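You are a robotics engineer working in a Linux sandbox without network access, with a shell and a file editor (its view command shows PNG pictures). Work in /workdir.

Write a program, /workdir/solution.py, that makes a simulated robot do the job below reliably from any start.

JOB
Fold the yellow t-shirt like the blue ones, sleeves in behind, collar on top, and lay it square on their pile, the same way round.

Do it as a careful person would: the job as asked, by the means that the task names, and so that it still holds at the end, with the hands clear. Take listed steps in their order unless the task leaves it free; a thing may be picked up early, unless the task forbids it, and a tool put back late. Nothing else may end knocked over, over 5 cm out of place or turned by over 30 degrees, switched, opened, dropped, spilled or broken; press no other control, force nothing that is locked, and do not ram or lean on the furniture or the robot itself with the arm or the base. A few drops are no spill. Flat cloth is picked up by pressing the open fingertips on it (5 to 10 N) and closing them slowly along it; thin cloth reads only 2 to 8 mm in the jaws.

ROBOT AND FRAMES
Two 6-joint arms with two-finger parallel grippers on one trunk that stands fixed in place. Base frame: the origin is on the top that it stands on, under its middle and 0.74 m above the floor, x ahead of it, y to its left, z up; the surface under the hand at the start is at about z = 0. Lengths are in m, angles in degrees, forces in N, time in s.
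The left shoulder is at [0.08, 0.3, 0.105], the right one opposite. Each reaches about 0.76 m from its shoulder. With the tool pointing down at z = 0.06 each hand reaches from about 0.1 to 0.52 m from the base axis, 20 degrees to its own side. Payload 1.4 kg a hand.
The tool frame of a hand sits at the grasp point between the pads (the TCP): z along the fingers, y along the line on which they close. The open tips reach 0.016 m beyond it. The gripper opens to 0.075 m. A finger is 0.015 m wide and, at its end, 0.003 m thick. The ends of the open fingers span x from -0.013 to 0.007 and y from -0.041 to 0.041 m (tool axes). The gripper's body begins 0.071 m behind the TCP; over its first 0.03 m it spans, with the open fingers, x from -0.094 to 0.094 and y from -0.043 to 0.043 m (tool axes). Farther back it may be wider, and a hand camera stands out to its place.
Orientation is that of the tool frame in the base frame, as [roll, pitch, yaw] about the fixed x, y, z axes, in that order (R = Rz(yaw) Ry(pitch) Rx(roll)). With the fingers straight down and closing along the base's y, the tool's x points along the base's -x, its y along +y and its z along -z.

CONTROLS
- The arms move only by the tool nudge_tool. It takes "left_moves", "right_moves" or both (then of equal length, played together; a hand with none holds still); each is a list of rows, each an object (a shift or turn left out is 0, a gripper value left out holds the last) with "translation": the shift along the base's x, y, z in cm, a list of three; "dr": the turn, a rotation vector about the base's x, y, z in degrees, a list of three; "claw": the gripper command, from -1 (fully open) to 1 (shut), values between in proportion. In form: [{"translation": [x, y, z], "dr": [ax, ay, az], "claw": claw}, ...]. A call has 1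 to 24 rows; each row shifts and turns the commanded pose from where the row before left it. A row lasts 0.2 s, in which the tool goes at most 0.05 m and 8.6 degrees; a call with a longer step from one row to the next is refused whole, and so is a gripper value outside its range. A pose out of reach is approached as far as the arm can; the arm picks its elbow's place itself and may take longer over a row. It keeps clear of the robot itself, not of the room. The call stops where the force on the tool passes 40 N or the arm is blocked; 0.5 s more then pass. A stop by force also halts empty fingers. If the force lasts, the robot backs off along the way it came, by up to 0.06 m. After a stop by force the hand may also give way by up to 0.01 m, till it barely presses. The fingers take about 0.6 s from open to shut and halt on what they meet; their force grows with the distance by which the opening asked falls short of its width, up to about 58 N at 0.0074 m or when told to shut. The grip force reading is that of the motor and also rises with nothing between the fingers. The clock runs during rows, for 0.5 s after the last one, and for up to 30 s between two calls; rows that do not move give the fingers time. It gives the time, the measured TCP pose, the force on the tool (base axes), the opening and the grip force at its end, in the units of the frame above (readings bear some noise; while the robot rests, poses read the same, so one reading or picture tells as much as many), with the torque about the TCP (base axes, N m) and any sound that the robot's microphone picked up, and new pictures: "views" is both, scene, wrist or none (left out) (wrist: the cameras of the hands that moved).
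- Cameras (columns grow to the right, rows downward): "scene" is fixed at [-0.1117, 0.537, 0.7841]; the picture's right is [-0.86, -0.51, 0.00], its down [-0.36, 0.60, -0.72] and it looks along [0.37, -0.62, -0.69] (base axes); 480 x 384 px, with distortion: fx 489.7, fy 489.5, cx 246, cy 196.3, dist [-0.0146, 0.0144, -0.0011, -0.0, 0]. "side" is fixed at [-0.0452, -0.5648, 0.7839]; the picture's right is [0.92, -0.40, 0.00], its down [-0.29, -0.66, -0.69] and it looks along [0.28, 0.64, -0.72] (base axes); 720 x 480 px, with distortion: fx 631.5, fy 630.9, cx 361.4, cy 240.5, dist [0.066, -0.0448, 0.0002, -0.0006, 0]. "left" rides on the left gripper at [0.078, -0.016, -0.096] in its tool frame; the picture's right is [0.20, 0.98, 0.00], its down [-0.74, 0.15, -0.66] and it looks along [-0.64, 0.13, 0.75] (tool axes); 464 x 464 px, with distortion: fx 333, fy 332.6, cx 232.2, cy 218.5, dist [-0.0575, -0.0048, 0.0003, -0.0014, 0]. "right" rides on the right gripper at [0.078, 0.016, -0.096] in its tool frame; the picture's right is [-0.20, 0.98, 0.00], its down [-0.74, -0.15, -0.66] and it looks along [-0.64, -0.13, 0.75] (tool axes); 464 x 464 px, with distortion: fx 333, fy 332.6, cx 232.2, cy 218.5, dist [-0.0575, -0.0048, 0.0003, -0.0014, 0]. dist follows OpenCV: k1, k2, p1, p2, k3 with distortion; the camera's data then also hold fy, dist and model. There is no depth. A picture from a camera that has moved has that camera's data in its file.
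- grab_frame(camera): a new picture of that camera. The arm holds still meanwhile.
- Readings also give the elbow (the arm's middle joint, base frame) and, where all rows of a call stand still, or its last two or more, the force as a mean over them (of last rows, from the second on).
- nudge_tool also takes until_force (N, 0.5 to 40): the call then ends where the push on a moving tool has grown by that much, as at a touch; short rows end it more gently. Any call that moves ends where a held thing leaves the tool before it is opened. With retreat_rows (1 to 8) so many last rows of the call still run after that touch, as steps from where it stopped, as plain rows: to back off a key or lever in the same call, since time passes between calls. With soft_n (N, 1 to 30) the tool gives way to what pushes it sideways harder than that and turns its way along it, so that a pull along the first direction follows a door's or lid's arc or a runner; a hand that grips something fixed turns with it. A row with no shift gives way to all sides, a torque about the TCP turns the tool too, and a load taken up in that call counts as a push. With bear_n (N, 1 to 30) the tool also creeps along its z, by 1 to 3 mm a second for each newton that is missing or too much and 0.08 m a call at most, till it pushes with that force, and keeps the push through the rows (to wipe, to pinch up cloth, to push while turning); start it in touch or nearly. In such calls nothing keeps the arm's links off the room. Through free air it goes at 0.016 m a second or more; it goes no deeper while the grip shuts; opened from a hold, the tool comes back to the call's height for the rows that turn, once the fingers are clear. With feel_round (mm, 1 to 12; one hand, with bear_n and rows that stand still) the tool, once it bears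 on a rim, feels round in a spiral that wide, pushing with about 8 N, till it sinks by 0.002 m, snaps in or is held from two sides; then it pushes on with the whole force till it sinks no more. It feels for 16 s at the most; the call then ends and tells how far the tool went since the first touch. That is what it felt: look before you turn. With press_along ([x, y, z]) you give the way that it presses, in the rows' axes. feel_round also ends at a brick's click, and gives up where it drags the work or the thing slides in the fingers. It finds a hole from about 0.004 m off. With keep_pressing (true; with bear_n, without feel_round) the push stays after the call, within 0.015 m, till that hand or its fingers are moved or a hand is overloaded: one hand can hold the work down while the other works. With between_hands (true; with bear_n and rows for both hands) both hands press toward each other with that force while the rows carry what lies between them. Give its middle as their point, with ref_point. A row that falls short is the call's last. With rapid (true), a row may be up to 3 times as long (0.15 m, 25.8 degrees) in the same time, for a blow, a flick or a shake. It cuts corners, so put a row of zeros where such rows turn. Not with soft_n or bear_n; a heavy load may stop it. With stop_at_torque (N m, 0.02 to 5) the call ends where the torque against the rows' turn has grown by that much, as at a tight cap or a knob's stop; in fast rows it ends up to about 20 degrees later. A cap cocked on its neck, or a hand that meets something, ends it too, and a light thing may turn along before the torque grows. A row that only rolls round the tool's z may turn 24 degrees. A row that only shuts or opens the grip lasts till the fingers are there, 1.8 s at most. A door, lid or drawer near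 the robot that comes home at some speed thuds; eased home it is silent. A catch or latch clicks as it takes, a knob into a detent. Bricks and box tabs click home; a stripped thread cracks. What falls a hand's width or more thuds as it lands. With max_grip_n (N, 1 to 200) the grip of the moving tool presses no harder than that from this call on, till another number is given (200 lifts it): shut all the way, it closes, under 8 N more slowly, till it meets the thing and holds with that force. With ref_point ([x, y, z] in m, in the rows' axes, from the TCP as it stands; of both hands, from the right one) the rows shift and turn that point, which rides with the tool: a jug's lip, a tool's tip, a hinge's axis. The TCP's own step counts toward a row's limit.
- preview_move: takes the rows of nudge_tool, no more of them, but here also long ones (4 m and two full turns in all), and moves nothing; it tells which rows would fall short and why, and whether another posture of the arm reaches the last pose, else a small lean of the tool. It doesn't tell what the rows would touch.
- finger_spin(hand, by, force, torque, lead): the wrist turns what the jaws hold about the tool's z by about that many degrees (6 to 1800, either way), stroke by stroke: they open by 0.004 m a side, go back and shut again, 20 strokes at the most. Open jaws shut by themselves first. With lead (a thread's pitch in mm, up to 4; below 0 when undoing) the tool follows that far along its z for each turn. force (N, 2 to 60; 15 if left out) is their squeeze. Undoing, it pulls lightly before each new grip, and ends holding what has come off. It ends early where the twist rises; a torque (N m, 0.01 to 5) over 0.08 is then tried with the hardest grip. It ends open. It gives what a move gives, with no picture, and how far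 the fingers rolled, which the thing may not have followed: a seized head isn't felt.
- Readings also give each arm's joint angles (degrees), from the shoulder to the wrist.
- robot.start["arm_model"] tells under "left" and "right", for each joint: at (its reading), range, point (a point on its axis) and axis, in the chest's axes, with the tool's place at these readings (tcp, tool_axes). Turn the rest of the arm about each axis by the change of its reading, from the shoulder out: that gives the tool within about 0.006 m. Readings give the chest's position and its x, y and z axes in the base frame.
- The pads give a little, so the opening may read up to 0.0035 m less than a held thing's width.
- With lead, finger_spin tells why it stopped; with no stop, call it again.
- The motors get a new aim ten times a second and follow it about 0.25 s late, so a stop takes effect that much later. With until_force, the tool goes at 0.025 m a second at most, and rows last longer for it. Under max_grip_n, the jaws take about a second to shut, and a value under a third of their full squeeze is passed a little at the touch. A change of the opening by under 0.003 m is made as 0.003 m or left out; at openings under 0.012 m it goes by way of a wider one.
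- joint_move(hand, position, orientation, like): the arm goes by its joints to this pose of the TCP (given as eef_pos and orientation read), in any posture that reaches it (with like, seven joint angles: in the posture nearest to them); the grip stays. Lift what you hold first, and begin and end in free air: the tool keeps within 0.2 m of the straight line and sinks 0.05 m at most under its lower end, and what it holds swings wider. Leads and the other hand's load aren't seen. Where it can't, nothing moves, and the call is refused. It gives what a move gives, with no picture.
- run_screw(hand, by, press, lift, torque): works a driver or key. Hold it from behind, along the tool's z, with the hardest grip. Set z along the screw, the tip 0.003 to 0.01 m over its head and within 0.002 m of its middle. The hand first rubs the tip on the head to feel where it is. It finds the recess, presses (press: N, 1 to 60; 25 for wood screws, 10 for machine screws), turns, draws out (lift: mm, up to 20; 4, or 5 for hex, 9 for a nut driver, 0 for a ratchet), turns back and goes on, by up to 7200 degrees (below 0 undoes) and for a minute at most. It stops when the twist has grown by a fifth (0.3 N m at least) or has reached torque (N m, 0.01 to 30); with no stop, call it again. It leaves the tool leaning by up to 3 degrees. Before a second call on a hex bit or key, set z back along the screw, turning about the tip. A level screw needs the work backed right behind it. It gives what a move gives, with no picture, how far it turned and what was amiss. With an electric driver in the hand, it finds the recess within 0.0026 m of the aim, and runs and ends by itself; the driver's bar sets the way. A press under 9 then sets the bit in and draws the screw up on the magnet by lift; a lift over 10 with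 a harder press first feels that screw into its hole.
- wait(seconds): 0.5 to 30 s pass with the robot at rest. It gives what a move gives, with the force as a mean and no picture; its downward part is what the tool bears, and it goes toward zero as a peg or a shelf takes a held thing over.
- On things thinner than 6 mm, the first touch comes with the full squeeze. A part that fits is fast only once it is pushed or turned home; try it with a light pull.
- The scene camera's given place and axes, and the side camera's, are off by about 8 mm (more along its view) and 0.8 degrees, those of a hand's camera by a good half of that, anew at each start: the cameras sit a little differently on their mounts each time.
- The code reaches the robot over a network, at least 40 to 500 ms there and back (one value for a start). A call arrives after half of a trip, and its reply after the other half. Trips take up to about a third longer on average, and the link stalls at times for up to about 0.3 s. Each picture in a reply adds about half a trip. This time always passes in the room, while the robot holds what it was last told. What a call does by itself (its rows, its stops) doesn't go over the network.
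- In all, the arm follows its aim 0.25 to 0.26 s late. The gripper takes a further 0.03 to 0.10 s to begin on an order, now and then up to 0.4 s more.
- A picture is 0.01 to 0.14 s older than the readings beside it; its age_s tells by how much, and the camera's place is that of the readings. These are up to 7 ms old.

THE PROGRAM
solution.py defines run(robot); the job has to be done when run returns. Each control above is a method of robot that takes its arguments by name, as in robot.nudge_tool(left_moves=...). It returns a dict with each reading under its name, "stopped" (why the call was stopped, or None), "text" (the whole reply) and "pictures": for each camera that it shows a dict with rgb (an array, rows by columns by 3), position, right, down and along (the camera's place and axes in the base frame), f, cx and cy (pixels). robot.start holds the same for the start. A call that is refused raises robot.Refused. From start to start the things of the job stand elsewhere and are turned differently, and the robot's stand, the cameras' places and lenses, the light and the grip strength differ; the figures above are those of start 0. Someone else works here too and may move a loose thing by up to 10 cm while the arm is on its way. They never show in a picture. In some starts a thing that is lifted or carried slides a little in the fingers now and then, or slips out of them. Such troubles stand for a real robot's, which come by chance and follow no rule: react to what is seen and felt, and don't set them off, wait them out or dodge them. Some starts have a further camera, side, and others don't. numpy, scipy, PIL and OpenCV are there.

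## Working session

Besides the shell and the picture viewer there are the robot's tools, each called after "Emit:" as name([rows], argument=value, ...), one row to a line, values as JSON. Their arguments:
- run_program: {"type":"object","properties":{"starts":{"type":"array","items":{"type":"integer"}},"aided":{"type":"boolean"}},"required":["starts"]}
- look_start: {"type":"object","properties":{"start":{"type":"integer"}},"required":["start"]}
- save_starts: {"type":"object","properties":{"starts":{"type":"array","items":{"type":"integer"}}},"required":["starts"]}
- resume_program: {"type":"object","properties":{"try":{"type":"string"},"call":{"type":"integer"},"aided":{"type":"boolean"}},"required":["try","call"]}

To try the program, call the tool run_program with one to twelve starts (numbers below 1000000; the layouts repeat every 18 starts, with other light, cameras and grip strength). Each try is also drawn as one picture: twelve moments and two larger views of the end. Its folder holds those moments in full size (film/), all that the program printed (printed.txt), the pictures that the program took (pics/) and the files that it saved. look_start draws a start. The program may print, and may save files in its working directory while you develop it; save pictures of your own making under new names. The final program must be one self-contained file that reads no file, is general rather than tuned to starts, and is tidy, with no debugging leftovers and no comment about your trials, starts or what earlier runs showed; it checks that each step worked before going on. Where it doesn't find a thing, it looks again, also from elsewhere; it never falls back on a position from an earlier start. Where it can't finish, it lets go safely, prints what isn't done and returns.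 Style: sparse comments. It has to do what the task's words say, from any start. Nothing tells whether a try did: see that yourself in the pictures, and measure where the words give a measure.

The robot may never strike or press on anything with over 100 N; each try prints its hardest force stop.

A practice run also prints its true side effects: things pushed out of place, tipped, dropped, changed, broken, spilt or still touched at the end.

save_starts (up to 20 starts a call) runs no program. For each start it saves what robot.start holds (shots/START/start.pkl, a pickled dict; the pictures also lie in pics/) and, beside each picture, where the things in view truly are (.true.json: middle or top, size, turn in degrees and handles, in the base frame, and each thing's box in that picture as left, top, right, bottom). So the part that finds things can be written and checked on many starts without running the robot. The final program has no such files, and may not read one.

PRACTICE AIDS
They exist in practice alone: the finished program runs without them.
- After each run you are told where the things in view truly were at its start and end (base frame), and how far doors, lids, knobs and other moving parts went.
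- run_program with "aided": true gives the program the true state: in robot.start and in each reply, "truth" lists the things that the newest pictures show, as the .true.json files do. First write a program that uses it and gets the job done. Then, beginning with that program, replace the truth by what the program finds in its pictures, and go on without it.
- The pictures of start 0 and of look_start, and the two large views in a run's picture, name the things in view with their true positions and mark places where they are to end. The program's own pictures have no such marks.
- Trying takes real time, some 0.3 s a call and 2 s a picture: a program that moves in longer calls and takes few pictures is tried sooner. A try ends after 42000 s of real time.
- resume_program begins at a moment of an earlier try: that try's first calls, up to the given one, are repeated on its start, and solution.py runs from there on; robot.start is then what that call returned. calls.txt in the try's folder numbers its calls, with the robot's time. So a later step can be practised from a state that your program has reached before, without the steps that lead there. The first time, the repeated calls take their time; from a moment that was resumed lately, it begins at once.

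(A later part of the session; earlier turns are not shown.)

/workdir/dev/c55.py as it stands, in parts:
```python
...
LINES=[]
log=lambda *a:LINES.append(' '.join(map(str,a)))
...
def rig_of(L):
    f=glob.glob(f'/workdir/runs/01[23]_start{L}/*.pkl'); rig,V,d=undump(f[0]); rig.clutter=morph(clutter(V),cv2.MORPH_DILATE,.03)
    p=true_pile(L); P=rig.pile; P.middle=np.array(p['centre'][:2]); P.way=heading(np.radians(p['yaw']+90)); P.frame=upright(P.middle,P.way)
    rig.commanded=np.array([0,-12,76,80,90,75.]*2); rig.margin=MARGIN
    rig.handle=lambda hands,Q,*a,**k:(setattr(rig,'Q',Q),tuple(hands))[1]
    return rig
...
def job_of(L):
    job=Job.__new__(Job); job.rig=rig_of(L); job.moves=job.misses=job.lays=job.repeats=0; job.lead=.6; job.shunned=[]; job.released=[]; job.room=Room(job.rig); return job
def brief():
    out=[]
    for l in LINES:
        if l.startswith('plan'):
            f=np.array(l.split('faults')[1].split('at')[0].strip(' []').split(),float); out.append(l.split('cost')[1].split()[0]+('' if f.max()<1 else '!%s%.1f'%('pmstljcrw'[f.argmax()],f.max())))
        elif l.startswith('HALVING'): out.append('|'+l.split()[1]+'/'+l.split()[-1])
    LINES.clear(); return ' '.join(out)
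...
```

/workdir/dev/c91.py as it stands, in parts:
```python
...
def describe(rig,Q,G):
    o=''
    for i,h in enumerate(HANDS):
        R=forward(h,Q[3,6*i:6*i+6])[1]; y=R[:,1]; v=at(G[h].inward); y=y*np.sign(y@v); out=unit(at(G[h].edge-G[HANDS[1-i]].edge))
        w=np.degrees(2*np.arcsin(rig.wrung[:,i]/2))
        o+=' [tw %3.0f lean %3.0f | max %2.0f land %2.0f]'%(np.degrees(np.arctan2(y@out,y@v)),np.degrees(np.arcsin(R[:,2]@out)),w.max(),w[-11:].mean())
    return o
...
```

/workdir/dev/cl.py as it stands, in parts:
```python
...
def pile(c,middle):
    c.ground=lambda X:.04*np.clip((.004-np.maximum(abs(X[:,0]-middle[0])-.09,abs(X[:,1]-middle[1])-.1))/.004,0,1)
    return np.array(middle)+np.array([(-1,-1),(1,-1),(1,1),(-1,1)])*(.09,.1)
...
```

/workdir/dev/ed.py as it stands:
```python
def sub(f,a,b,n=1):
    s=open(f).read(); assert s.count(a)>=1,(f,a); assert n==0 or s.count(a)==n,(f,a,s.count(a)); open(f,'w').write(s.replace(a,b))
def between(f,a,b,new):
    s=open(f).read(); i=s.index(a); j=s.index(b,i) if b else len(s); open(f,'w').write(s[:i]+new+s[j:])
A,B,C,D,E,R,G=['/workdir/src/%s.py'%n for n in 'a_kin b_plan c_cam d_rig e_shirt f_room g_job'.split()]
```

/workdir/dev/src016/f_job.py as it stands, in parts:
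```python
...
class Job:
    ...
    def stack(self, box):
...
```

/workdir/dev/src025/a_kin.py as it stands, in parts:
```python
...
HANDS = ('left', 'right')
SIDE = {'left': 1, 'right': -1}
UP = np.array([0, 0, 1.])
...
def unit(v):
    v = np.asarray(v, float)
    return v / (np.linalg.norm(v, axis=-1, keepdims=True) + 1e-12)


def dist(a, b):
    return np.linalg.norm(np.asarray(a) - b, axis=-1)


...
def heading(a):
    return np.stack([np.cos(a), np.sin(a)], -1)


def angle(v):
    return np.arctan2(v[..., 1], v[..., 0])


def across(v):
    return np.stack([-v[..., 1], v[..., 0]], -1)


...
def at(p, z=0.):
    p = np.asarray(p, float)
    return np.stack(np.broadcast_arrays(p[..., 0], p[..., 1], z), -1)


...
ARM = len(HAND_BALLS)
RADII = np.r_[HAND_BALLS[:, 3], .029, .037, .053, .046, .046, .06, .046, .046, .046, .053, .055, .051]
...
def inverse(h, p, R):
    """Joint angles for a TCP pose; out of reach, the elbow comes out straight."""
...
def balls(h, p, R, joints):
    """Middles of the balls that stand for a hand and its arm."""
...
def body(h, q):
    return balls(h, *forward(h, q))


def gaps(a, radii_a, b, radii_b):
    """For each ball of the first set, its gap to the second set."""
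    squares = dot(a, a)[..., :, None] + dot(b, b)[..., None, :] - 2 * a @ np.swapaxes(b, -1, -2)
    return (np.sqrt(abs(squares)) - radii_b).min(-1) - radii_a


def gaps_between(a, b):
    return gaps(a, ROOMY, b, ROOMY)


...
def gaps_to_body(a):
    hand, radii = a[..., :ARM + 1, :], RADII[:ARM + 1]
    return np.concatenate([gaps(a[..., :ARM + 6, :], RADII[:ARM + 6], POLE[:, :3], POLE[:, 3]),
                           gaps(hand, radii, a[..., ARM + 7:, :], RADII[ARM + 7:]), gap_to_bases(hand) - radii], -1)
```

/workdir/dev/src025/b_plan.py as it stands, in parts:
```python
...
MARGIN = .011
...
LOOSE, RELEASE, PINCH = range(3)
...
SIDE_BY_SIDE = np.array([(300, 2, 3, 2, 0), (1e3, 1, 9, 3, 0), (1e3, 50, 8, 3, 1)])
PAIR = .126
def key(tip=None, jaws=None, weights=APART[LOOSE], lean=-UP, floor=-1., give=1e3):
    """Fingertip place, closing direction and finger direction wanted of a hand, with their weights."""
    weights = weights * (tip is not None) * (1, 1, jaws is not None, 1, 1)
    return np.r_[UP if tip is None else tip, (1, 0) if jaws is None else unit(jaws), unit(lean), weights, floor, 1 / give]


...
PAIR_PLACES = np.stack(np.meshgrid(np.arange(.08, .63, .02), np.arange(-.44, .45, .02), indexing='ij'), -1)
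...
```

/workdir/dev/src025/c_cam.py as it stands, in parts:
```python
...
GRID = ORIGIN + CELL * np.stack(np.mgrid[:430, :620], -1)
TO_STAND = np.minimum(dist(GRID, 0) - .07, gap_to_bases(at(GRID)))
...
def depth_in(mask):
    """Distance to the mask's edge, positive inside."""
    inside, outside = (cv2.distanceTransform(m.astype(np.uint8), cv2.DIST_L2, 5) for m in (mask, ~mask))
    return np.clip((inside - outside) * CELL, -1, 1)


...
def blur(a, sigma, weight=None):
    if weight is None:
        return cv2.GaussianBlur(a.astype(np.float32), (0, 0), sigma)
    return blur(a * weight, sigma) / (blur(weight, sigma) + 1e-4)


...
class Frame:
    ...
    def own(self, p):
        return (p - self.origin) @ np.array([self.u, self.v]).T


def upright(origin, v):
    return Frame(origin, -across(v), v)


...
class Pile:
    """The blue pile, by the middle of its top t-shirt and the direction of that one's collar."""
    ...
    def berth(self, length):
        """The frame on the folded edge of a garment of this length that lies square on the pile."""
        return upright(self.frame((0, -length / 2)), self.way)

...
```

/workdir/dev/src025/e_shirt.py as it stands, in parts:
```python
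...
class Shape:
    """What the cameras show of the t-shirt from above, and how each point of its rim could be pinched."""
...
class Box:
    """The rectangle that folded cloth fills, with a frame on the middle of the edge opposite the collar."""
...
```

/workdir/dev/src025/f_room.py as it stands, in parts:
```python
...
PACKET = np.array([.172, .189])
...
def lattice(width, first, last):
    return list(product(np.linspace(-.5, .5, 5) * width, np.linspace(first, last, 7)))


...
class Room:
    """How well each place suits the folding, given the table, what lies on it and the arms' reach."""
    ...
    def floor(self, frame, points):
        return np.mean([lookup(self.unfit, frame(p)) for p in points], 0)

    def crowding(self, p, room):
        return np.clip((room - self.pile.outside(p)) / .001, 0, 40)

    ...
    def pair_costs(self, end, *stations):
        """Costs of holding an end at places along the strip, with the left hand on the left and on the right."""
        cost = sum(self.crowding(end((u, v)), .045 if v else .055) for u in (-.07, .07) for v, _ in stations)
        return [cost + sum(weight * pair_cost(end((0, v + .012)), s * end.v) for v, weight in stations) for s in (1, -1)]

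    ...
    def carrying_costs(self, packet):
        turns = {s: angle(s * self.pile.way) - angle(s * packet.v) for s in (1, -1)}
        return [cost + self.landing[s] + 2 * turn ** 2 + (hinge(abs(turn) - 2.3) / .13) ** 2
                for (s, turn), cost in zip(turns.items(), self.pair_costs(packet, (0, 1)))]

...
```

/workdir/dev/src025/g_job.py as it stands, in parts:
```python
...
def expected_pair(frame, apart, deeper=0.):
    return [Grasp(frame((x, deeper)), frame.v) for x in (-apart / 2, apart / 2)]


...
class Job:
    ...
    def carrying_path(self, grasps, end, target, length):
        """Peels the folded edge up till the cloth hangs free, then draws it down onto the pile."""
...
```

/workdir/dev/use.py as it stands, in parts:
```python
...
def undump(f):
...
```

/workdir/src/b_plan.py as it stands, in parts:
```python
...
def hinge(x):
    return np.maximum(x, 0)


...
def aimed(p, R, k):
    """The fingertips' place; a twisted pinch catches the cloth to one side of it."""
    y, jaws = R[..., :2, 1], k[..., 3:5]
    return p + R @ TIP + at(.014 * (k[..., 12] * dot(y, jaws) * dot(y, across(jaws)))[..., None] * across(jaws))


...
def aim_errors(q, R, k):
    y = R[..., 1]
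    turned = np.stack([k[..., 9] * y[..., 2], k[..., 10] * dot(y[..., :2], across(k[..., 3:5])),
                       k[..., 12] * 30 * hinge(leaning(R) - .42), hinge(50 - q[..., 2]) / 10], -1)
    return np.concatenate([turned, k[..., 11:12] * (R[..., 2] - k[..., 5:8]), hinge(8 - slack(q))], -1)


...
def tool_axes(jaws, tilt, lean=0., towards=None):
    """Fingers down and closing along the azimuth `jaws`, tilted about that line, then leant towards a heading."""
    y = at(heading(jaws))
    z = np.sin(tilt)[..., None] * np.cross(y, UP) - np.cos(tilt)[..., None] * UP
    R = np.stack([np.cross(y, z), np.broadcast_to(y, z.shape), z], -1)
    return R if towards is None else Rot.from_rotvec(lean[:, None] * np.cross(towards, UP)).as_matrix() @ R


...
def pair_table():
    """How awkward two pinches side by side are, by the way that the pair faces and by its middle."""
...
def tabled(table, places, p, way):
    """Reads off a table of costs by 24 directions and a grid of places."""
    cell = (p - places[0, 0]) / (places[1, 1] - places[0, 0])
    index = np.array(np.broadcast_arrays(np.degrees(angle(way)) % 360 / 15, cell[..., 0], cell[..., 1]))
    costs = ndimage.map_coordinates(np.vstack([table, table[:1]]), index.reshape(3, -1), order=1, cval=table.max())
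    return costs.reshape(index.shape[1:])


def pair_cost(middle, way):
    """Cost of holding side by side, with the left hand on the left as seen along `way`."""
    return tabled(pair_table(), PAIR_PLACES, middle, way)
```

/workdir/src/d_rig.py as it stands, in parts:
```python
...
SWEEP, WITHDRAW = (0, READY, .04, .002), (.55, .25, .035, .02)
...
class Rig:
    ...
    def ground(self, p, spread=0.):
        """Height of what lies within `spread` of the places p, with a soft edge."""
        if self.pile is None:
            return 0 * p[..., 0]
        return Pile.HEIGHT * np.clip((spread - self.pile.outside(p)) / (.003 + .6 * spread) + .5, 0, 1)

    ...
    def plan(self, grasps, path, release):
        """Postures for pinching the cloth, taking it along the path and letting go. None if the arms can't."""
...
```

```bash
cd /workdir && cat > dev/c92.py <<'E'
"""carry quality by the packet's direction"""
import os; os.environ['LIB']='1'; exec(open('/workdir/dev/c91.py').read())
P=PAIR_PLACES.reshape(-1,2)
for L in map(int,sys.argv[1:]):
    job=Job.__new__(Job); rig=job.rig=rig_of(L); room=Room.__new__(Room); room.pile=rig.pile
    unfit=blur(600 * hinge(.01 - depth_in(rig.table)) + 25 * rig.ground(GRID, .015) / Pile.HEIGHT + 40 * (TO_STAND < 0) + 150 * rig.clutter, 4); room.unfit=unfit
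    print('L',L,'pile',rig.pile.middle,'way %.0f'%np.degrees(angle(rig.pile.way)),flush=True)
    for s in (1,-1):
        a1=np.degrees(angle(s*rig.pile.way))
        if abs(a1)>135: continue
        for a in range(-90,91,30):
            if abs(a-a1)>170: continue
            F=upright(P,0*P+s*heading(np.radians(a))); c=room.pair_costs(F,(0,1))[s<0]+3*room.floor(F,lattice(.2,0,.2))+20*dist(P,(.27,0)); i=c.argmin()
            if c[i]>60: continue
            G=dict(zip(HANDS,expected_pair(F[i],PAIR+.008)[::s])); path=job.carrying_path(G,F[i],rig.pile.berth(.185),.189); keep=[]; s0=solve
            solve=lambda *a,**k:(keep.append(s0(*a,**k)),keep[-1])[1]; rig.plan(G,path,WITHDRAW); solve=s0
            if keep: Q=keep[0][0]; print('  s%2d from %4d to %4.0f at'%(s,a,a1),P[i],'%3.0f'%c[i],brief(),describe(rig,Q,G),'roll',Q[[3,-12,-4]][:,[5,11]].T.round().tolist(),flush=True)
E
export OMP_NUM_THREADS=1 OPENBLAS_NUM_THREADS=1
(timeout 400 python3 dev/c92.py 1 6 10 > /tmp/a.txt 2>&1 &  timeout 400 python3 dev/c92.py 7 2 9 > /tmp/b.txt 2>&1; wait); cat /tmp/a.txt /tmp/b.txt | sed 's/\.0,/,/g; s/\.0\]/]/g'
```

```text
L 1 pile [ 0.554 -0.04 ] way -90
  s 1 from  -90 to  -90 at [0.26 0.  ]   2 425  [tw   0 lean  24 | max 20 land 10] [tw  11 lean -23 | max 18 land 14] roll [[51, 66, 39], [-84, -110, -110]]
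  s 1 from  -60 to  -90 at [0.24 0.  ]   2 449  [tw   1 lean  -5 | max 32 land 26] [tw  -1 lean -33 | max  5 land  2] roll [[-96, -110, -110], [34, 17, 36]]
  s 1 from  -30 to  -90 at [0.18 0.06]   5 420!w1.0  [tw   4 lean  -4 | max 29 land 22] [tw  -2 lean -32 | max  3 land  1] roll [[-62, -110, -111], [9, 17, 36]]
  s 1 from    0 to  -90 at [0.22 0.04]   4 561!w1.1  [tw   4 lean -16 | max 38 land 31] [tw  -1 lean -32 | max  3 land  1] roll [[-40, -110, -111], [-38, 18, 37]]
  s 1 from   30 to  -90 at [ 0.18 -0.06]   5 465!w1.1  [tw   4 lean -11 | max 34 land 27] [tw  -1 lean -28 | max  3 land  1] roll [[15, -110, -111], [-84, 19, 38]]
  s 1 from   60 to  -90 at [0.26 0.  ]   2 475!w1.1  [tw   3 lean -10 | max 34 land 26] [tw   4 lean -29 | max  5 land  1] roll [[31, -110, -111], [-111, 23, 43]]
  s-1 from  -60 to   90 at [0.26 0.  ]   2 703  [tw  -4 lean -28 | max 22 land  2] [tw -15 lean  -7 | max 39 land 31] roll [[-111, 62, 37], [46, -111, -110]]
  s-1 from  -30 to   90 at [ 0.34 -0.14]   5 641  [tw   1 lean -30 | max  7 land  2] [tw -16 lean  -5 | max 38 land 30] roll [[-74, 58, 33], [-19, -111, -110]]
  s-1 from    0 to   90 at [0.3 0. ]   3 603  [tw  -0 lean -27 | max  4 land  1] [tw  12 lean -10 | max 35 land 30] roll [[-47, 61, 34], [111, 35, 35]]
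  s-1 from   30 to   90 at [0.34 0.14]   5 614  [tw  -2 lean -31 | max  5 land  2] [tw -16 lean  -2 | max 35 land 27] roll [[-38, 60, 35], [-50, -111, -110]]
  s-1 from   60 to   90 at [0.26 0.  ]   2 349  [tw -16 lean -22 | max 10 land  4] [tw  -0 lean  24 | max  7 land  4] roll [[-111, -102, -110], [79, 47, 44]]
  s-1 from   90 to   90 at [0.26 0.  ]   2 277  [tw  -5 lean -21 | max 17 land  7] [tw  -0 lean  23 | max  8 land  5] roll [[-90, -110, -110], [48, 47, 45]]
L 6 pile [ 0.362 -0.235] way -137
  s-1 from  -90 to   43 at [0.26 0.  ]   2 803  [tw -23 lean -14 | max 29 land  9] [tw  -6 lean -25 | max 45 land 32] roll [[-112, 67, 32], [79, -110, -110]]
  s-1 from  -60 to   43 at [0.26 0.  ]   2 380  [tw  -4 lean -27 | max 21 land  3] [tw  -9 lean -11 | max 33 land 20] roll [[-110, 48, 13], [42, -110, -110]]
  s-1 from  -30 to   43 at [0.3 0.1]   7 374  [tw  -1 lean -26 | max 17 land  3] [tw  -9 lean -14 | max 34 land 21] roll [[-102, 45, 11], [10, -110, -110]]
  s-1 from    0 to   43 at [0.3 0. ]   3 366  [tw   0 lean -29 | max  4 land  2] [tw -11 lean -14 | max 34 land 21] roll [[-48, 44, 11], [-34, -110, -110]]
  s-1 from   30 to   43 at [0.34 0.14]   5 160  [tw   0 lean -26 | max  5 land  3] [tw  -2 lean  -9 | max 16 land  6] roll [[-39, 45, 10], [104, 13, 48]]
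  s-1 from   60 to   43 at [0.24 0.02]   2 184  [tw  -3 lean -28 | max  4 land  3] [tw  -8 lean  -2 | max 10 land  6] roll [[43, 46, 12], [79, 20, 53]]
  s-1 from   90 to   43 at [0.22 0.1 ]   4 175  [tw   3 lean -25 | max  6 land  4] [tw  -3 lean  -9 | max 16 land  7] roll [[71, 43, 9], [55, 16, 51]]
L 10 pile [0.451 0.195] way -113
  s 1 from  -90 to -113 at [0.26 0.  ]   2 253  [tw  -1 lean  21 | max  8 land  5] [tw  -2 lean -21 | max 14 land  3] roll [[50, 13, -16], [-99, -92, -106]]
  s 1 from  -60 to -113 at [0.26 0.  ]   2 457  [tw   5 lean  -3 | max 24 land 23] [tw   0 lean -27 | max 15 land  6] roll [[75, 12, -13], [32, 82, 86]]
  s 1 from  -30 to -113 at [0.18 0.06]   5 416  [tw   6 lean  -3 | max 24 land 23] [tw  -2 lean -25 | max 12 land  4] roll [[104, 14, -12], [10, 80, 85]]
  s 1 from    0 to -113 at [ 0.28 -0.06]   3 599  [tw -19 lean  -9 | max 30 land 28] [tw  -1 lean -25 | max 14 land  5] roll [[112, -10, -35], [-60, 81, 86]]
  s 1 from   30 to -113 at [ 0.16 -0.04]   5 1227!w1.0  [tw  24 lean -11 | max 48 land 45] [tw  -2 lean -29 | max 18 land  6] roll [[39, -111, -112], [-78, 81, 86]]
  s-1 from  -90 to   67 at [ 0.2  -0.04]   4 572  [tw   8 lean -22 | max 37 land 24] [tw  -1 lean   0 | max 27 land  3] roll [[38, 111, 110], [68, -110, -102]]
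  s-1 from  -60 to   67 at [0.26 0.  ]   2 235  [tw  -2 lean -23 | max 18 land  1] [tw  -2 lean -21 | max 13 land  7] roll [[-109, 10, -24], [37, -110, -104]]
  s-1 from  -30 to   67 at [ 0.34 -0.14]   5 187  [tw   0 lean -25 | max  3 land  1] [tw  -2 lean -19 | max 13 land  6] roll [[-71, 9, -25], [-35, -110, -104]]
  s-1 from    0 to   67 at [0.3 0. ]   3 193  [tw   0 lean -26 | max  4 land  1] [tw  -2 lean -22 | max 14 land  7] roll [[-47, 9, -26], [-45, -110, -105]]
  s-1 from   30 to   67 at [0.3  0.12]   6 175  [tw  -0 lean -25 | max  5 land  1] [tw  -2 lean -17 | max 11 land  6] roll [[-29, 9, -25], [-66, -110, -104]]
  s-1 from   60 to   67 at [0.26 0.  ]   2 189  [tw  -1 lean -26 | max  2 land  1] [tw  -4 lean -14 | max 10 land  3] roll [[38, 10, -25], [-103, -110, -103]]
  s-1 from   90 to   67 at [0.26 0.  ]   2 232  [tw  -1 lean -22 | max  3 land  2] [tw  -3 lean -10 | max 20 land  4] roll [[72, 9, -26], [42, 63, 84]]
L 7 pile [0.487 0.101] way -58
  s 1 from  -90 to  -58 at [0.26 0.  ]   2 214  [tw   6 lean  -5 | max  5 land  3] [tw   1 lean -21 | max 19 land 12] roll [[50, 68, 35], [70, 3, 20]]
  s 1 from  -60 to  -58 at [0.26 0.  ]   2 197  [tw   6 lean -14 | max 22 land 11] [tw  -0 lean -27 | max 13 land  6] roll [[-98, -110, -110], [31, -2, 21]]
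  s 1 from  -30 to  -58 at [0.16 0.04]   5 136  [tw   1 lean  -8 | max  5 land  3] [tw   0 lean -27 | max 13 land  7] roll [[101, 66, 31], [15, -6, 19]]
  s 1 from    0 to  -58 at [ 0.34 -0.16]   6 211  [tw   6 lean -14 | max 22 land 11] [tw  -1 lean -27 | max 12 land  6] roll [[-30, -110, -110], [-86, -5, 21]]
  s 1 from   30 to  -58 at [ 0.18 -0.06]   5 212  [tw   7 lean -16 | max 22 land 12] [tw  -0 lean -27 | max 13 land  6] roll [[18, -110, -110], [-81, -5, 21]]
  s 1 from   60 to  -58 at [0.16 0.04]   4 247  [tw   7 lean -17 | max 23 land 12] [tw  -0 lean -26 | max 13 land  7] roll [[56, -110, -110], [-95, -6, 21]]
  s 1 from   90 to  -58 at [ 0.22 -0.04]   3 525  [tw  10 lean -23 | max 23 land 12] [tw  23 lean -23 | max 14 land  9] roll [[90, -110, -110], [-113, 12, 36]]
  s-1 from  -30 to  122 at [ 0.34 -0.14]   5 1072  [tw  -2 lean -23 | max  5 land  2] [tw  19 lean -10 | max 53 land 47] roll [[-69, 76, 63], [110, 55, 20]]
  s-1 from    0 to  122 at [0.3 0. ]   3 1388  [tw   6 lean -31 | max 24 land 12] [tw  14 lean  -8 | max 68 land 54] roll [[-55, 56, 57], [111, 59, 20]]
  s-1 from   30 to  122 at [0.3  0.12]   6 1162  [tw   1 lean -35 | max 17 land 12] [tw  -2 lean  -0 | max 57 land 48] roll [[-34, 57, 62], [110, 59, 22]]
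  s-1 from   60 to  122 at [0.26 0.  ]   2 487  [tw -15 lean -23 | max  5 land  2] [tw   5 lean  27 | max 23 land 17] roll [[-111, -81, -88], [76, 53, 23]]
  s-1 from   90 to  122 at [0.26 0.  ]   2 402  [tw  -3 lean -22 | max  2 land  1] [tw   3 lean  25 | max 25 land 19] roll [[-91, -95, -103], [46, 53, 24]]
L 2 pile [0.451 0.012] way -97
  s 1 from  -90 to  -97 at [0.22 0.04]   3 300  [tw  10 lean   2 | max 15 land  9] [tw  -0 lean -11 | max  7 land  5] roll [[56, 60, 17], [73, 38, 57]]
  s 1 from  -60 to  -97 at [ 0.18 -0.04]   3 253  [tw   6 lean  -3 | max 18 land 12] [tw  -2 lean -27 | max 10 land  2] roll [[88, 59, 17], [47, 40, 57]]
  s 1 from  -30 to  -97 at [ 0.28 -0.18]   6 456!w1.1  [tw  11 lean -12 | max 43 land 25] [tw  -1 lean -29 | max  4 land  1] roll [[-50, -110, -110], [-55, 41, 60]]
  s 1 from    0 to  -97 at [ 0.3  -0.22]   8 471!w1.1  [tw  12 lean -14 | max 44 land 26] [tw  -1 lean -26 | max  5 land  1] roll [[-17, -110, -110], [-100, 40, 59]]
  s 1 from   30 to  -97 at [ 0.14 -0.16]   6 605  [tw  27 lean -10 | max 30 land 18] [tw   0 lean -29 | max  5 land  1] roll [[48, -110, -110], [-105, 42, 61]]
  s 1 from   60 to  -97 at [0.18 0.04]   3 493!w1.1  [tw  13 lean -17 | max 45 land 28] [tw  -3 lean -25 | max  5 land  2] roll [[56, -110, -111], [-100, 39, 58]]
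  s-1 from  -60 to   83 at [0.24 0.  ]   2 436  [tw  -0 lean -24 | max 18 land  1] [tw -12 lean -14 | max 30 land 23] roll [[-110, 49, 25], [50, -110, -110]]
  s-1 from  -30 to   83 at [0.3 0.1]   7 426  [tw  -1 lean -25 | max 16 land  1] [tw -11 lean -13 | max 29 land 22] roll [[-101, 50, 25], [12, -110, -110]]
  s-1 from    0 to   83 at [ 0.3  -0.06]   4 234  [tw   0 lean -25 | max  4 land  1] [tw   4 lean -10 | max 22 land  8] roll [[-40, 48, 24], [110, 23, 44]]
  s-1 from   30 to   83 at [0.28 0.16]   7 376  [tw   1 lean -35 | max  8 land  4] [tw   2 lean  -3 | max 12 land  4] roll [[-45, 50, 25], [111, 25, 46]]
  s-1 from   60 to   83 at [0.24 0.02]   2 307  [tw -19 lean -10 | max 21 land 11] [tw  -0 lean  13 | max  3 land  2] roll [[-111, -110, -110], [80, 32, 47]]
  s-1 from   90 to   83 at [0.22 0.  ]   3 312  [tw   3 lean  -7 | max  8 land  4] [tw -15 lean   2 | max 12 land  3] roll [[67, 44, 18], [62, 36, 57]]
L 9 pile [ 0.417 -0.171] way -159
  s-1 from  -90 to   21 at [0.26 0.  ]   2 483  [tw -24 lean -16 | max 29 land  9] [tw   0 lean -22 | max 10 land  5] roll [[-112, 5, -7], [70, -110, -108]]
  s-1 from  -60 to   21 at [0.26 0.  ]   2 169  [tw  -2 lean -25 | max 19 land  6] [tw  -1 lean -18 | max  8 land  3] roll [[-110, -12, -24], [35, -110, -104]]
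  s-1 from  -30 to   21 at [0.3 0.1]   7 159  [tw  -0 lean -25 | max 16 land  6] [tw  -1 lean -21 | max  8 land  3] roll [[-102, -13, -25], [1, -110, -105]]
  s-1 from    0 to   21 at [0.28 0.02]   4 127  [tw   0 lean -27 | max 10 land  5] [tw  -1 lean -23 | max  9 land  4] roll [[-48, -13, -25], [-40, -110, -105]]
  s-1 from   30 to   21 at [0.34 0.14]   5 108  [tw   0 lean -26 | max 11 land  6] [tw   0 lean -11 | max  4 land  2] roll [[-39, -13, -25], [102, 51, 70]]
  s-1 from   60 to   21 at [0.24 0.04]   3 117  [tw  -0 lean -27 | max 12 land  6] [tw  -1 lean -14 | max  5 land  1] roll [[38, -10, -25], [-98, -110, -101]]
  s-1 from   90 to   21 at [0.2  0.12]   4 149  [tw  -2 lean -26 | max 13 land  7] [tw  -1 lean -10 | max  6 land  3] roll [[83, -8, -24], [56, 57, 74]]
```

```bash
cd /workdir; grep -n "^FOLD\|^CREASES" dev/src02[345]/f_room.py; grep -n -A3 "def side_options" dev/src023/g_job.py | cut -c1-170; cat > dev/c93.py <<'E'
"""widths of the strips"""
exec(open('/workdir/dev/use.py').read()); log=lambda *a:None
for run in sys.argv[1:]:
  W=[]
  for d in sorted(glob.glob(f'/workdir/runs/{run}_start*/')):
    s=int(d[-4:-1]); L=open(d+'log.txt').read().split('NOTE ')[1:]
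    for n,b in enumerate(L):
        if 'BOX' in b and 'FOLLOW' in b:
            rig,V,D=undump(d+f'step{n}.pkl'); t=D['truth']
            if not t: continue
            sh=Shape(rig,V,.008); box=Box(sh,unit(np.array(t['neck'][:2])-sh.middle)); u,v=box.frame.own(sh.points).T; l=box.size[1]
            w=[np.ptp(u[abs(v-y)<.004]) for y in (.03,l/2,l-.07,l-.04)]; c=u[abs(v-l+.04)<.004]; W.append(w+[l,abs(c.max()+c.min())/2])
  W=1000*np.array(W); print(run,len(W),'hem mid sleeve collar length off: median',np.median(W,0).round(),'sd',W.std(0).round(),'collar',np.sort(W[:,3]).round(),flush=True)
E
export OMP_NUM_THREADS=1 OPENBLAS_NUM_THREADS=1; (timeout 250 python3 dev/c93.py 023 024 > /tmp/a.txt 2>&1 & timeout 250 python3 dev/c93.py 025 > /tmp/b.txt 2>&1; python3 -c "
exec(open('/workdir/dev/use.py').read()); t=time.time(); pair_table(); print(time.time()-t)"; wait); cat /tmp/a.txt /tmp/b.txt
```

```text
dev/src023/f_room.py:5:FOLD, STRIP, LAP = .087, .37, .01
dev/src024/f_room.py:5:FOLD, STRIP, LAP, HOLDS = .083, .37, .01, .28
dev/src024/f_room.py:8:CREASES = (.085, .082), (.083, .077)
dev/src025/f_room.py:5:FOLD, STRIP, LAP, HOLDS = .084, .37, .017, .28
dev/src025/f_room.py:8:CREASES = (.087, .084), (.086, .08)
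313:    def side_options(self, shirt, s, tips, height):
314-        on, normal = shirt((s * FOLD, 0)), s * shirt.u
315-        ends = [mirrored(g.held, on, normal) for g in tips], [mirrored(g.inward, 0, normal) for g in tips]
316-        return ((hands, self.folding_path(hands, on, normal, height, .9)) for hands in assignments(tips, ends))
15.152913570404053
023 12 hem mid sleeve collar length off: median [147. 149. 150. 147. 371.   2.] sd [15.  8. 12. 15. 12.  2.] collar [120. 124. 130. 133. 146. 147. 147. 152. 156. 157. 165. 168.]
024 13 hem mid sleeve collar length off: median [145. 140. 136. 130. 371.   1.] sd [32.  9.  8.  9.  6.  5.] collar [105. 121. 126. 127. 128. 130. 130. 131. 133. 137. 137. 140. 142.]
025 13 hem mid sleeve collar length off: median [148. 143. 135. 133. 373.   1.] sd [15. 12.  8.  9.  4.  1.] collar [118. 125. 129. 130. 130. 131. 133. 133. 135. 139. 147. 147. 151.]
```

```bash
cd /workdir && python3 - <<'E'
exec(open('dev/ed.py').read())
between(B,"PAIR_PLACES = ","def tabled(",'''# Two hands side by side. The pair faces the way along which the left hand is on the left.

PAIR_PLACES = np.stack(np.meshgrid(np.arange(.08, .63, .02), np.arange(-.44, .45, .02), indexing='ij'), -1)
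TWISTS, TILTS, FLIPS = np.radians(list(product(range(-36, 37, 12), (-42, -30, -20, -10, 0, 10, 20, 30, 42), (0, 180)))).T


def grips(way):
    return tool_axes(angle(way) + TWISTS + FLIPS, TILTS)


def closeness(gaps):
    return (hinge(MARGIN - gaps.min(-1)) / .002) ** 2


def pair_postures(middles, way, R, weights):
    """For both hands, how awkward each of the tool axes R is beside each of the middles, and the arm's balls there."""
    k, costs, bodies = key(UP, way, weights), [], []
    for h, s in SIDE.items():
        q = inverse(h, middles[:, None] + at(s * PAIR / 2 * across(way)) - aimed(0, R, k), R)
        cost = (aim_errors(q, R + 0 * q[..., :1, None], k) ** 2).sum(-1) + hinge(36 - q[..., 2]) ** 2
        bodies.append(body(h, q))
        cost[cost < 99] += closeness(gaps_to_body(bodies[-1][cost < 99]))
        costs.append(cost)
    return costs, bodies


def passing_costs(middles, way):
    """For each grip of the left hand and of the right one, the cost of taking held cloth through these places."""
    edge, total = at(across(way)), 0
    R = np.vstack([Rot.from_rotvec(pitch * edge).as_matrix() @ grips(way) for pitch in np.linspace(-.9, .9, 7)])
    costs, bodies = pair_postures(middles, way, R, SIDE_BY_SIDE[HOLD])
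    for left, right, a, b in zip(*costs, *bodies):
        m, n = np.argsort(left)[:300], np.argsort(right)[:300]
        cost = left[m, None] + right[n] + np.array([closeness(gaps_between(one, b[n])) for one in a[m]])
        for chosen in (m, n):
            wring = 130 * dist((edge @ grips(way))[:, None], edge @ R[chosen]) ** 2
            cost = (wring[:, :, None] + cost).min(1).T
        total += cost
    return total + 60 * (TWISTS[:, None] ** 2 + TWISTS ** 2)


def pinching_costs(way, later):
    """How awkward two pinches side by side are at each place, given the later costs of each pair of grips."""
    R, weights = grips(way), SIDE_BY_SIDE[PINCH] * (1, 1, .2, 1, 1, 1)
    a, b = (balls(h, at(s * PAIR / 2 * across(way)) - aimed(0, R, key(UP, way, weights)), R,
                  np.zeros((len(R), 5, 3)))[:, :ARM] for h, s in SIDE.items())
    m, n = np.nonzero([gaps(one, RADII[:ARM], b, RADII[:ARM]).min(-1) > MARGIN - .002 for one in a])
    ranks, table = np.unique(np.geomspace(1, 3000, 60).astype(int)) - 1, np.full(PAIR_PLACES.shape[:2], 150.)
    for j, row in enumerate(at(PAIR_PLACES)):
        (left, right), (a, b) = pair_postures(row, way, R, weights)
        cost = left[:, m] + right[:, n] + later[m, n] - later[m, n].min()
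        live = np.nonzero(cost.min(1) < 150)[0][:, None]
        best = np.argsort(cost[live[:, 0]])[:, ranks]
        table[j, live[:, 0]] = (cost[live, best] + closeness(gaps_between(a[live, m[best]], b[live, n[best]]))).min(-1)
    return table.clip(0, 150)


@lru_cache
def pair_table():
    """Costs of pinching side by side, by the way that the pair faces and by its middle."""
    table = np.full((24, *PAIR_PLACES.shape[:2]), 99.)
    for i in range(10):
        table[i] = pinching_costs(heading(i * np.pi / 12), np.zeros((len(TWISTS),) * 2)).clip(0, 99)
        table[-i] = table[i, :, ::-1]
    return table


def carrying_table(middles, way):
    """The same for pinches whose cloth is then to be taken through these places, facing this way."""
    table, later = np.full((24, *PAIR_PLACES.shape[:2]), 300.), passing_costs(middles, way)
    for i in range(-9, 10):
        turn = abs(i * np.pi / 12 - angle(way))
        if turn < 3 and later.min() < 150:
            table[i] = pinching_costs(heading(i * np.pi / 12), later) + later.min() + 2 * turn ** 2 + (hinge(turn - 2.1) / .13) ** 2
    return table.clip(0, 300)


''')
between(R,"        berth, landing =","        ways = heading",'''        berth = self.pile.berth(PACKET[1])
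        landing = np.array([at(berth((0, .2)), .235), at(berth((0, .015)), .06)])
        self.carries = {s: carrying_table(landing, s * berth.v) for s in (1, -1)}
        self.least = min(table.min() for table in self.carries.values())
        log('LANDING', np.round([table.min() for table in self.carries.values()]))
''')
between(R,"    def pair_costs(","    def towing_costs",'''    def pair_crowding(self, end, v):
        return sum(self.crowding(end((u, v)), .045 if v else .055) for u in (-.07, .07))

    def pair_costs(self, end, *stations):
        """Costs of holding an end at places along the strip, with the left hand on the left and on the right."""
        return [sum(self.pair_crowding(end, v) + weight * pair_cost(end((0, v + .012)), s * end.v) for v, weight in stations)
                for s in (1, -1)]

''')
between(R,"        turns = {s: angle","    def halving_cost",'''        return [self.pair_crowding(packet, 0) + tabled(table, PAIR_PLACES, packet((0, .012)), s * packet.v) - self.least
                for s, table in self.carries.items()]

''')
E
cat > dev/c94.py <<'E'
"""carry table against the planner"""
import os; os.environ['LIB']='1'; exec(open('/workdir/dev/c91.py').read())
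P=PAIR_PLACES.reshape(-1,2)
for L in map(int,sys.argv[1:]):
    t=time.time(); job=job_of(L); rig,room=job.rig,job.room
    print('L',L,'pile',rig.pile.middle,'way %.0f'%np.degrees(angle(rig.pile.way)),LINES[-1],'best site %.0f %.0fs'%(room.costs.min(),time.time()-t),flush=True); LINES.clear()
    for s in (1,-1):
        a1=np.degrees(angle(s*rig.pile.way))
        for a in range(-90,91,30):
            F=upright(P,0*P+s*heading(np.radians(a))); c0=room.carrying_costs(F)[s<0]; c=c0+3*room.floor(F,lattice(.2,0,.2))+20*dist(P,(.27,0)); i=c.argmin()
            if c[i]>80: continue
            G=dict(zip(HANDS,expected_pair(F[i],PAIR+.008)[::s])); path=job.carrying_path(G,F[i],rig.pile.berth(.185),.189); keep=[]; s0=solve
            solve=lambda *a,**k:(keep.append(s0(*a,**k)),keep[-1])[1]; rig.plan(G,path,WITHDRAW); solve=s0
            if keep: Q=keep[0][0]; print('  s%2d from %4d to %4.0f at'%(s,a,a1),P[i],'%3.0f'%c0[i],brief(),describe(rig,Q,G),flush=True)
E
export OMP_NUM_THREADS=1 OPENBLAS_NUM_THREADS=1
(timeout 500 python3 dev/c94.py 1 6 > /tmp/a.txt 2>&1 &  timeout 500 python3 dev/c94.py 7 2 > /tmp/b.txt 2>&1; wait); cat /tmp/a.txt /tmp/b.txt
```

```text
L 1 pile [ 0.554 -0.04 ] way -90 LANDING [82. 35.] best site 58 79s
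  s 1 from  -90 to  -90 at [0.26 0.  ]  47 425  [tw   0 lean  24 | max 20 land 10] [tw  11 lean -23 | max 18 land 14]
  s 1 from  -60 to  -90 at [0.26 0.  ]  47 452  [tw   5 lean   7 | max 21 land 15] [tw  -1 lean -36 | max  5 land  1]
  s 1 from  -30 to  -90 at [0.3  0.22]  55 426!w1.0  [tw   4 lean  -5 | max 29 land 23] [tw  -2 lean -32 | max  8 land  1]
  s 1 from    0 to  -90 at [0.2 0.3]  68 429!w1.0  [tw   4 lean  -5 | max 29 land 23] [tw  -2 lean -32 | max  7 land  1]
  s-1 from  -30 to   90 at [ 0.36 -0.12]  37 627  [tw   0 lean -30 | max  7 land  2] [tw -15 lean  -4 | max 37 land 29]
  s-1 from    0 to   90 at [0.4 0.1]  22 596  [tw  -0 lean -30 | max  4 land  2] [tw -16 lean  -3 | max 36 land 28]
  s-1 from   30 to   90 at [ 0.36 -0.2 ]  32 476  [tw  -1 lean -29 | max  6 land  2] [tw  -6 lean  -1 | max 30 land 24]
  s-1 from   60 to   90 at [0.28 0.  ]  10 390  [tw -19 lean -23 | max  8 land  3] [tw  -0 lean  24 | max  7 land  4]
  s-1 from   90 to   90 at [0.26 0.  ]   0 277  [tw  -5 lean -21 | max 17 land  7] [tw  -0 lean  23 | max  8 land  5]
L 6 pile [ 0.362 -0.235] way -137 LANDING [300.  28.] best site 41 43s
  s-1 from  -90 to   43 at [ 0.2  -0.12]  30 555  [tw -12 lean -24 | max 20 land  3] [tw -10 lean -16 | max 36 land 23]
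  s-1 from  -60 to   43 at [0.24 0.  ]  14 375  [tw  -2 lean -28 | max 21 land  3] [tw -10 lean -11 | max 32 land 19]
  s-1 from  -30 to   43 at [ 0.26 -0.1 ]  30 365  [tw   1 lean -28 | max  8 land  2] [tw -10 lean -11 | max 32 land 19]
  s-1 from    0 to   43 at [ 0.3  -0.02]   9 375  [tw  -0 lean -31 | max  5 land  2] [tw  -9 lean -13 | max 34 land 21]
  s-1 from   30 to   43 at [0.32 0.02]   3 261  [tw  -7 lean -31 | max  4 land  3] [tw  -9 lean   2 | max 11 land  5]
  s-1 from   60 to   43 at [0.24 0.02]   0 184  [tw  -3 lean -28 | max  4 land  3] [tw  -8 lean  -2 | max 10 land  6]
  s-1 from   90 to   43 at [0.22 0.1 ]   1 175  [tw   3 lean -25 | max  6 land  4] [tw  -3 lean  -9 | max 16 land  7]
L 7 pile [0.487 0.101] way -58 LANDING [ 35. 300.] best site 78 59s
  s 1 from  -90 to  -58 at [0.28 0.02]   1 192  [tw   4 lean  -2 | max  5 land  1] [tw  -2 lean -27 | max 13 land  7]
  s 1 from  -60 to  -58 at [0.26 0.  ]   0 197  [tw   6 lean -14 | max 22 land 11] [tw  -0 lean -27 | max 13 land  6]
  s 1 from  -30 to  -58 at [ 0.26 -0.06]   0 144  [tw   2 lean  -8 | max  5 land  2] [tw  -1 lean -28 | max 12 land  6]
  s 1 from    0 to  -58 at [0.2 0.3]   2 168  [tw   0 lean -11 | max  7 land  4] [tw   0 lean -28 | max  9 land  5]
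  s 1 from   30 to  -58 at [0.26 0.24]   6 155  [tw   0 lean  -6 | max  4 land  2] [tw   1 lean -27 | max 11 land  6]
  s 1 from   60 to  -58 at [0.2 0.1]  18 240  [tw   7 lean -16 | max 22 land 11] [tw  -0 lean -27 | max 12 land  6]
  s 1 from   90 to  -58 at [0.24 0.06]  42 433  [tw   2 lean -21 | max 28 land 17] [tw  16 lean -22 | max 14 land 10]
L 2 pile [0.451 0.012] way -97 LANDING [23. 17.] best site 114 61s
  s 1 from  -90 to  -97 at [ 0.24 -0.12]   9 400!w1.1  [tw   9 lean   6 | max 31 land 15] [tw  -2 lean -30 | max 10 land  1]
  s 1 from  -60 to  -97 at [ 0.22 -0.04]  13 317  [tw   0 lean  18 | max  4 land  3] [tw  15 lean -24 | max 26 land  3]
  s 1 from  -30 to  -97 at [ 0.26 -0.16]  45 400  [tw  -3 lean  -1 | max 16 land 11] [tw  -5 lean -33 | max  8 land  5]
  s 1 from    0 to  -97 at [ 0.3 -0.2]  51 454!w1.1  [tw  13 lean -12 | max 42 land 24] [tw  -1 lean -27 | max  5 land  1]
  s 1 from   30 to  -97 at [0.28 0.2 ]  41 248  [tw  -2 lean  -7 | max 21 land 16] [tw  -1 lean -22 | max  9 land  2]
  s 1 from   60 to  -97 at [ 0.16 -0.12]  67 581!w1.1  [tw  13 lean  -8 | max 40 land 21] [tw  11 lean -30 | max  7 land  3]
  s-1 from  -60 to   83 at [0.22 0.  ]  25 429  [tw  -5 lean -28 | max 18 land  4] [tw -11 lean  -9 | max 27 land 20]
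  s-1 from  -30 to   83 at [ 0.32 -0.22]  28 370!s1.3  [tw  -1 lean -22 | max  8 land  2] [tw   3 lean  -9 | max 41 land  8]
  s-1 from    0 to   83 at [ 0.3  -0.08]  21 220  [tw   0 lean -25 | max  4 land  1] [tw   1 lean  -9 | max 21 land  7]
  s-1 from   30 to   83 at [ 0.26 -0.06]  11 229  [tw  -1 lean -27 | max  4 land  1] [tw  -4 lean  -7 | max 10 land  6]
  s-1 from   60 to   83 at [0.24 0.02]   3 307  [tw -19 lean -10 | max 21 land 11] [tw  -0 lean  13 | max  3 land  2]
  s-1 from   90 to   83 at [0.22 0.12]   1 220  [tw  -4 lean -15 | max 24 land  9] [tw  -0 lean  15 | max  5 land  4]
```

```bash
cd /workdir && cat > dev/c95.py <<'E'
import os; os.environ['LIB']='1'; exec(open('/workdir/dev/c91.py').read())
for L,s in ((6,-1),(1,-1),(2,-1),(7,1),(9,-1)):
    rig=rig_of(L); berth=rig.pile.berth(PACKET[1]); way=s*berth.v
    for name,M in (('both',[at(berth((0,.2)),.235),at(berth((0,.015)),.06)]),('high',[at(berth((0,.2)),.235)]),('low',[at(berth((0,.015)),.06)])):
        later=passing_costs(np.array(M),way); R=grips(way); weights=SIDE_BY_SIDE[PINCH]*(1,1,.2,1,1,1); k=key(UP,way,weights)
        a,b=(balls(h,at(t*PAIR/2*across(way))-aimed(0,R,k),R,np.zeros((len(R),5,3)))[:,:ARM] for h,t in SIDE.items())
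        ok=np.array([gaps(one,RADII[:ARM],b,RADII[:ARM]).min(-1)>MARGIN-.002 for one in a]); own=(30*hinge(abs(TILTS)-.42))**2; C=later+999*~ok+own+own[:,None]; o=''
        for f,g in product((0,1),(0,1)):
            c=C+999*((FLIPS[:,None]>1)!=f)+999*((FLIPS>1)!=g); m,n=np.unravel_index(c.argmin(),c.shape); o+=' | %d%d %3.0f tw %3.0f %3.0f tilt %3.0f %3.0f'%(f,g,c.min(),*np.degrees([TWISTS[m],TWISTS[n],TILTS[m],TILTS[n]]))
        print(L,name,o,flush=True)
E
export OMP_NUM_THREADS=1 OPENBLAS_NUM_THREADS=1; timeout 300 python3 dev/c95.py
```

```text
6 both  | 00  29 tw -12   0 tilt  20 -10 | 01  58 tw   0 -24 tilt  30  20 | 10 105 tw  24   0 tilt -30  10 | 11 125 tw  24 -24 tilt -30   0
6 high  | 00  26 tw -12   0 tilt  20 -10 | 01  57 tw   0 -24 tilt  30  20 | 10  24 tw  12   0 tilt -20  10 | 11  45 tw  24 -24 tilt -20   0
6 low  | 00   2 tw   0   0 tilt  20 -20 | 01  19 tw   0 -12 tilt  30  20 | 10  97 tw  24   0 tilt -30   0 | 11 100 tw  24 -12 tilt -30   0
1 both  | 00  66 tw -24  36 tilt  30  30 | 01 162 tw -12 -36 tilt  42 -10 | 10  45 tw  12  12 tilt -30  20 | 11 120 tw  12 -36 tilt -30 -10
1 high  | 00  63 tw -24  36 tilt  30  30 | 01 151 tw -12 -24 tilt  30  20 | 10  28 tw   0  24 tilt -20  20 | 11  89 tw   0 -36 tilt -30 -10
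1 low  | 00  39 tw -24 -24 tilt  10  10 | 01  76 tw   0 -24 tilt  30  20 | 10  21 tw  12   0 tilt -20  20 | 11  44 tw  24 -12 tilt -20   0
2 both  | 00  21 tw   0 -24 tilt  10   0 | 01  62 tw   0 -24 tilt  30  20 | 10  17 tw  12   0 tilt -20  10 | 11  41 tw  24 -24 tilt -20   0
2 high  | 00  18 tw   0 -24 tilt  10   0 | 01  55 tw   0 -24 tilt  30  20 | 10   6 tw  12   0 tilt -20  20 | 11  33 tw  24 -24 tilt -20   0
2 low  | 00   9 tw   0 -12 tilt  10 -10 | 01  25 tw   0 -12 tilt  30  20 | 10  12 tw  12   0 tilt -20  10 | 11  21 tw  12 -12 tilt -20  10
7 both  | 00 272 tw  12 -36 tilt   0 -30 | 01  42 tw  24   0 tilt  20  30 | 10 265 tw   0 -36 tilt  20 -30 | 11  37 tw   0   0 tilt -10  30
7 high  | 00 261 tw  12 -24 tilt   0 -30 | 01  27 tw  12   0 tilt  20  30 | 10 258 tw   0 -24 tilt  20 -30 | 11  36 tw   0   0 tilt -10  30
7 low  | 00  29 tw  12 -24 tilt   0 -20 | 01  28 tw  24   0 tilt  20  30 | 10  22 tw   0 -24 tilt  10 -20 | 11   2 tw   0   0 tilt -20  20
9 both  | 00  11 tw   0   0 tilt  20 -20 | 01  18 tw   0 -12 tilt  30  20 | 10 111 tw -24   0 tilt -30  10 | 11 111 tw -24   0 tilt -30   0
9 high  | 00   9 tw   0   0 tilt  20 -20 | 01  17 tw   0 -12 tilt  30  20 | 10 104 tw -24   0 tilt -30   0 | 11 104 tw -24   0 tilt -30   0
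9 low  | 00   2 tw   0   0 tilt  20 -20 | 01  11 tw   0   0 tilt  30  20 | 10  18 tw -24   0 tilt -20 -20 | 11  18 tw -24   0 tilt -20  10
```

```bash
cd /workdir && cat > dev/c96.py <<'E'
import os; os.environ['LIB']='1'; exec(open('/workdir/dev/c91.py').read())
r0=refine
def refine(rig,Q,keys,*a,**k):
    out=r0(rig,Q,keys,*a,**k)
    if os.environ.get('V'): print('    start',Q[[3,-4]][:,[5,11]].T.round().tolist(),'->',out[0][[3,-4]][:,[5,11]].T.round().tolist(),len(Q),'%.0f'%out[1])
    return out
CASES=[(6,-1,0,(.3,-.02)),(1,-1,0,(.4,.1)),(6,-1,-60,(.24,0)),(7,1,-60,(.26,0)),(2,1,-90,(.24,-.12)),(1,-1,30,(.36,-.2))]
for i in map(int,sys.argv[1:]):
    L,s,a,p=CASES[i]; job=Job.__new__(Job); rig=job.rig=rig_of(L); F=upright(np.array(p),s*heading(np.radians(a))); t=time.time()
    G=dict(zip(HANDS,expected_pair(F,PAIR+.008)[::s])); path=job.carrying_path(G,F,rig.pile.berth(.185),.189); keep=[]; s0=solve
    solve=lambda *a,**k:(keep.append(s0(*a,**k)),keep[-1])[1]; rig.plan(G,path,WITHDRAW); solve=s0; Q=keep[0][0]
    print(CASES[i],brief(),describe(rig,Q,G),Q[[3,-12,-4]][:,[5,11]].T.round().tolist(),'%.0fs'%(time.time()-t),flush=True)
E
export OMP_NUM_THREADS=1 OPENBLAS_NUM_THREADS=1; V=1 timeout 300 python3 dev/c96.py 0 1 | sed 's/\.0,/,/g; s/\.0\]/]/g'
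```

```text
    start [[-40, 3], [-49, -88]] -> [[-45, 10], [-42, -110]] 23 254
    start [[-40, 3], [113, 52]] -> [[-42, 11], [111, 38]] 23 311
    start [[-13, 31], [-80, -111]] -> [[-45, 11], [-42, -110]] 23 254
    start [[-13, 31], [85, 25]] -> [[-43, 10], [111, 38]] 23 310
    start [[97, 87], [-18, -90]] -> [[111, 111], [-40, -110]] 23 913
    start [[-69, -21], [-18, -90]] -> [[-45, 10], [-42, -110]] 23 254
    start [[-45, 10], [-42, -110]] -> [[-45, 10], [-38, -110]] 37 375
    start [[-45, 11], [-42, -110]] -> [[-45, 11], [-38, -110]] 37 377
    start [[-45, 10], [-42, -110]] -> [[-45, 11], [-38, -110]] 37 376
    start [[-43, 10], [111, 38]] -> [[-43, 11], [111, 38]] 37 371
    start [[-43, 11], [111, 38]] -> [[-42, 12], [110, 37]] 37 421
(6, -1, 0, (0.3, -0.02)) 375  [tw  -0 lean -31 | max  5 land  2] [tw  -9 lean -13 | max 34 land 21] [[-45, 44, 10], [-38, -110, -110]] 4s
    start [[-71, 27], [-44, -84]] -> [[-77, 41], [-32, -109]] 23 1997
    start [[-38, 52], [-76, -83]] -> [[-75, 34], [-32, -110]] 23 423
    start [[-38, 52], [94, 59]] -> [[-72, 35], [111, 31]] 23 521
    start [[71, 84], [-16, -83]] -> [[93, 111], [-32, -110]] 23 1084
    start [[-96, -27], [-16, -83]] -> [[-79, -13], [-31, -101]] 23 1835
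    start [[-75, 34], [-32, -110]] -> [[-75, 33], [-28, -110]] 37 596
    start [[-72, 35], [111, 31]] -> [[-72, 36], [111, 31]] 37 674
    start [[93, 111], [-32, -110]] -> [[95, 111], [-27, -110]] 37 1541
    start [[-79, -13], [-31, -101]] -> [[-79, -10], [-28, -101]] 37 2062
(1, -1, 0, (0.4, 0.1)) 596  [tw  -0 lean -30 | max  4 land  2] [tw -16 lean  -3 | max 36 land 28] [[-75, 58, 33], [-28, -111, -110]] 3s
```

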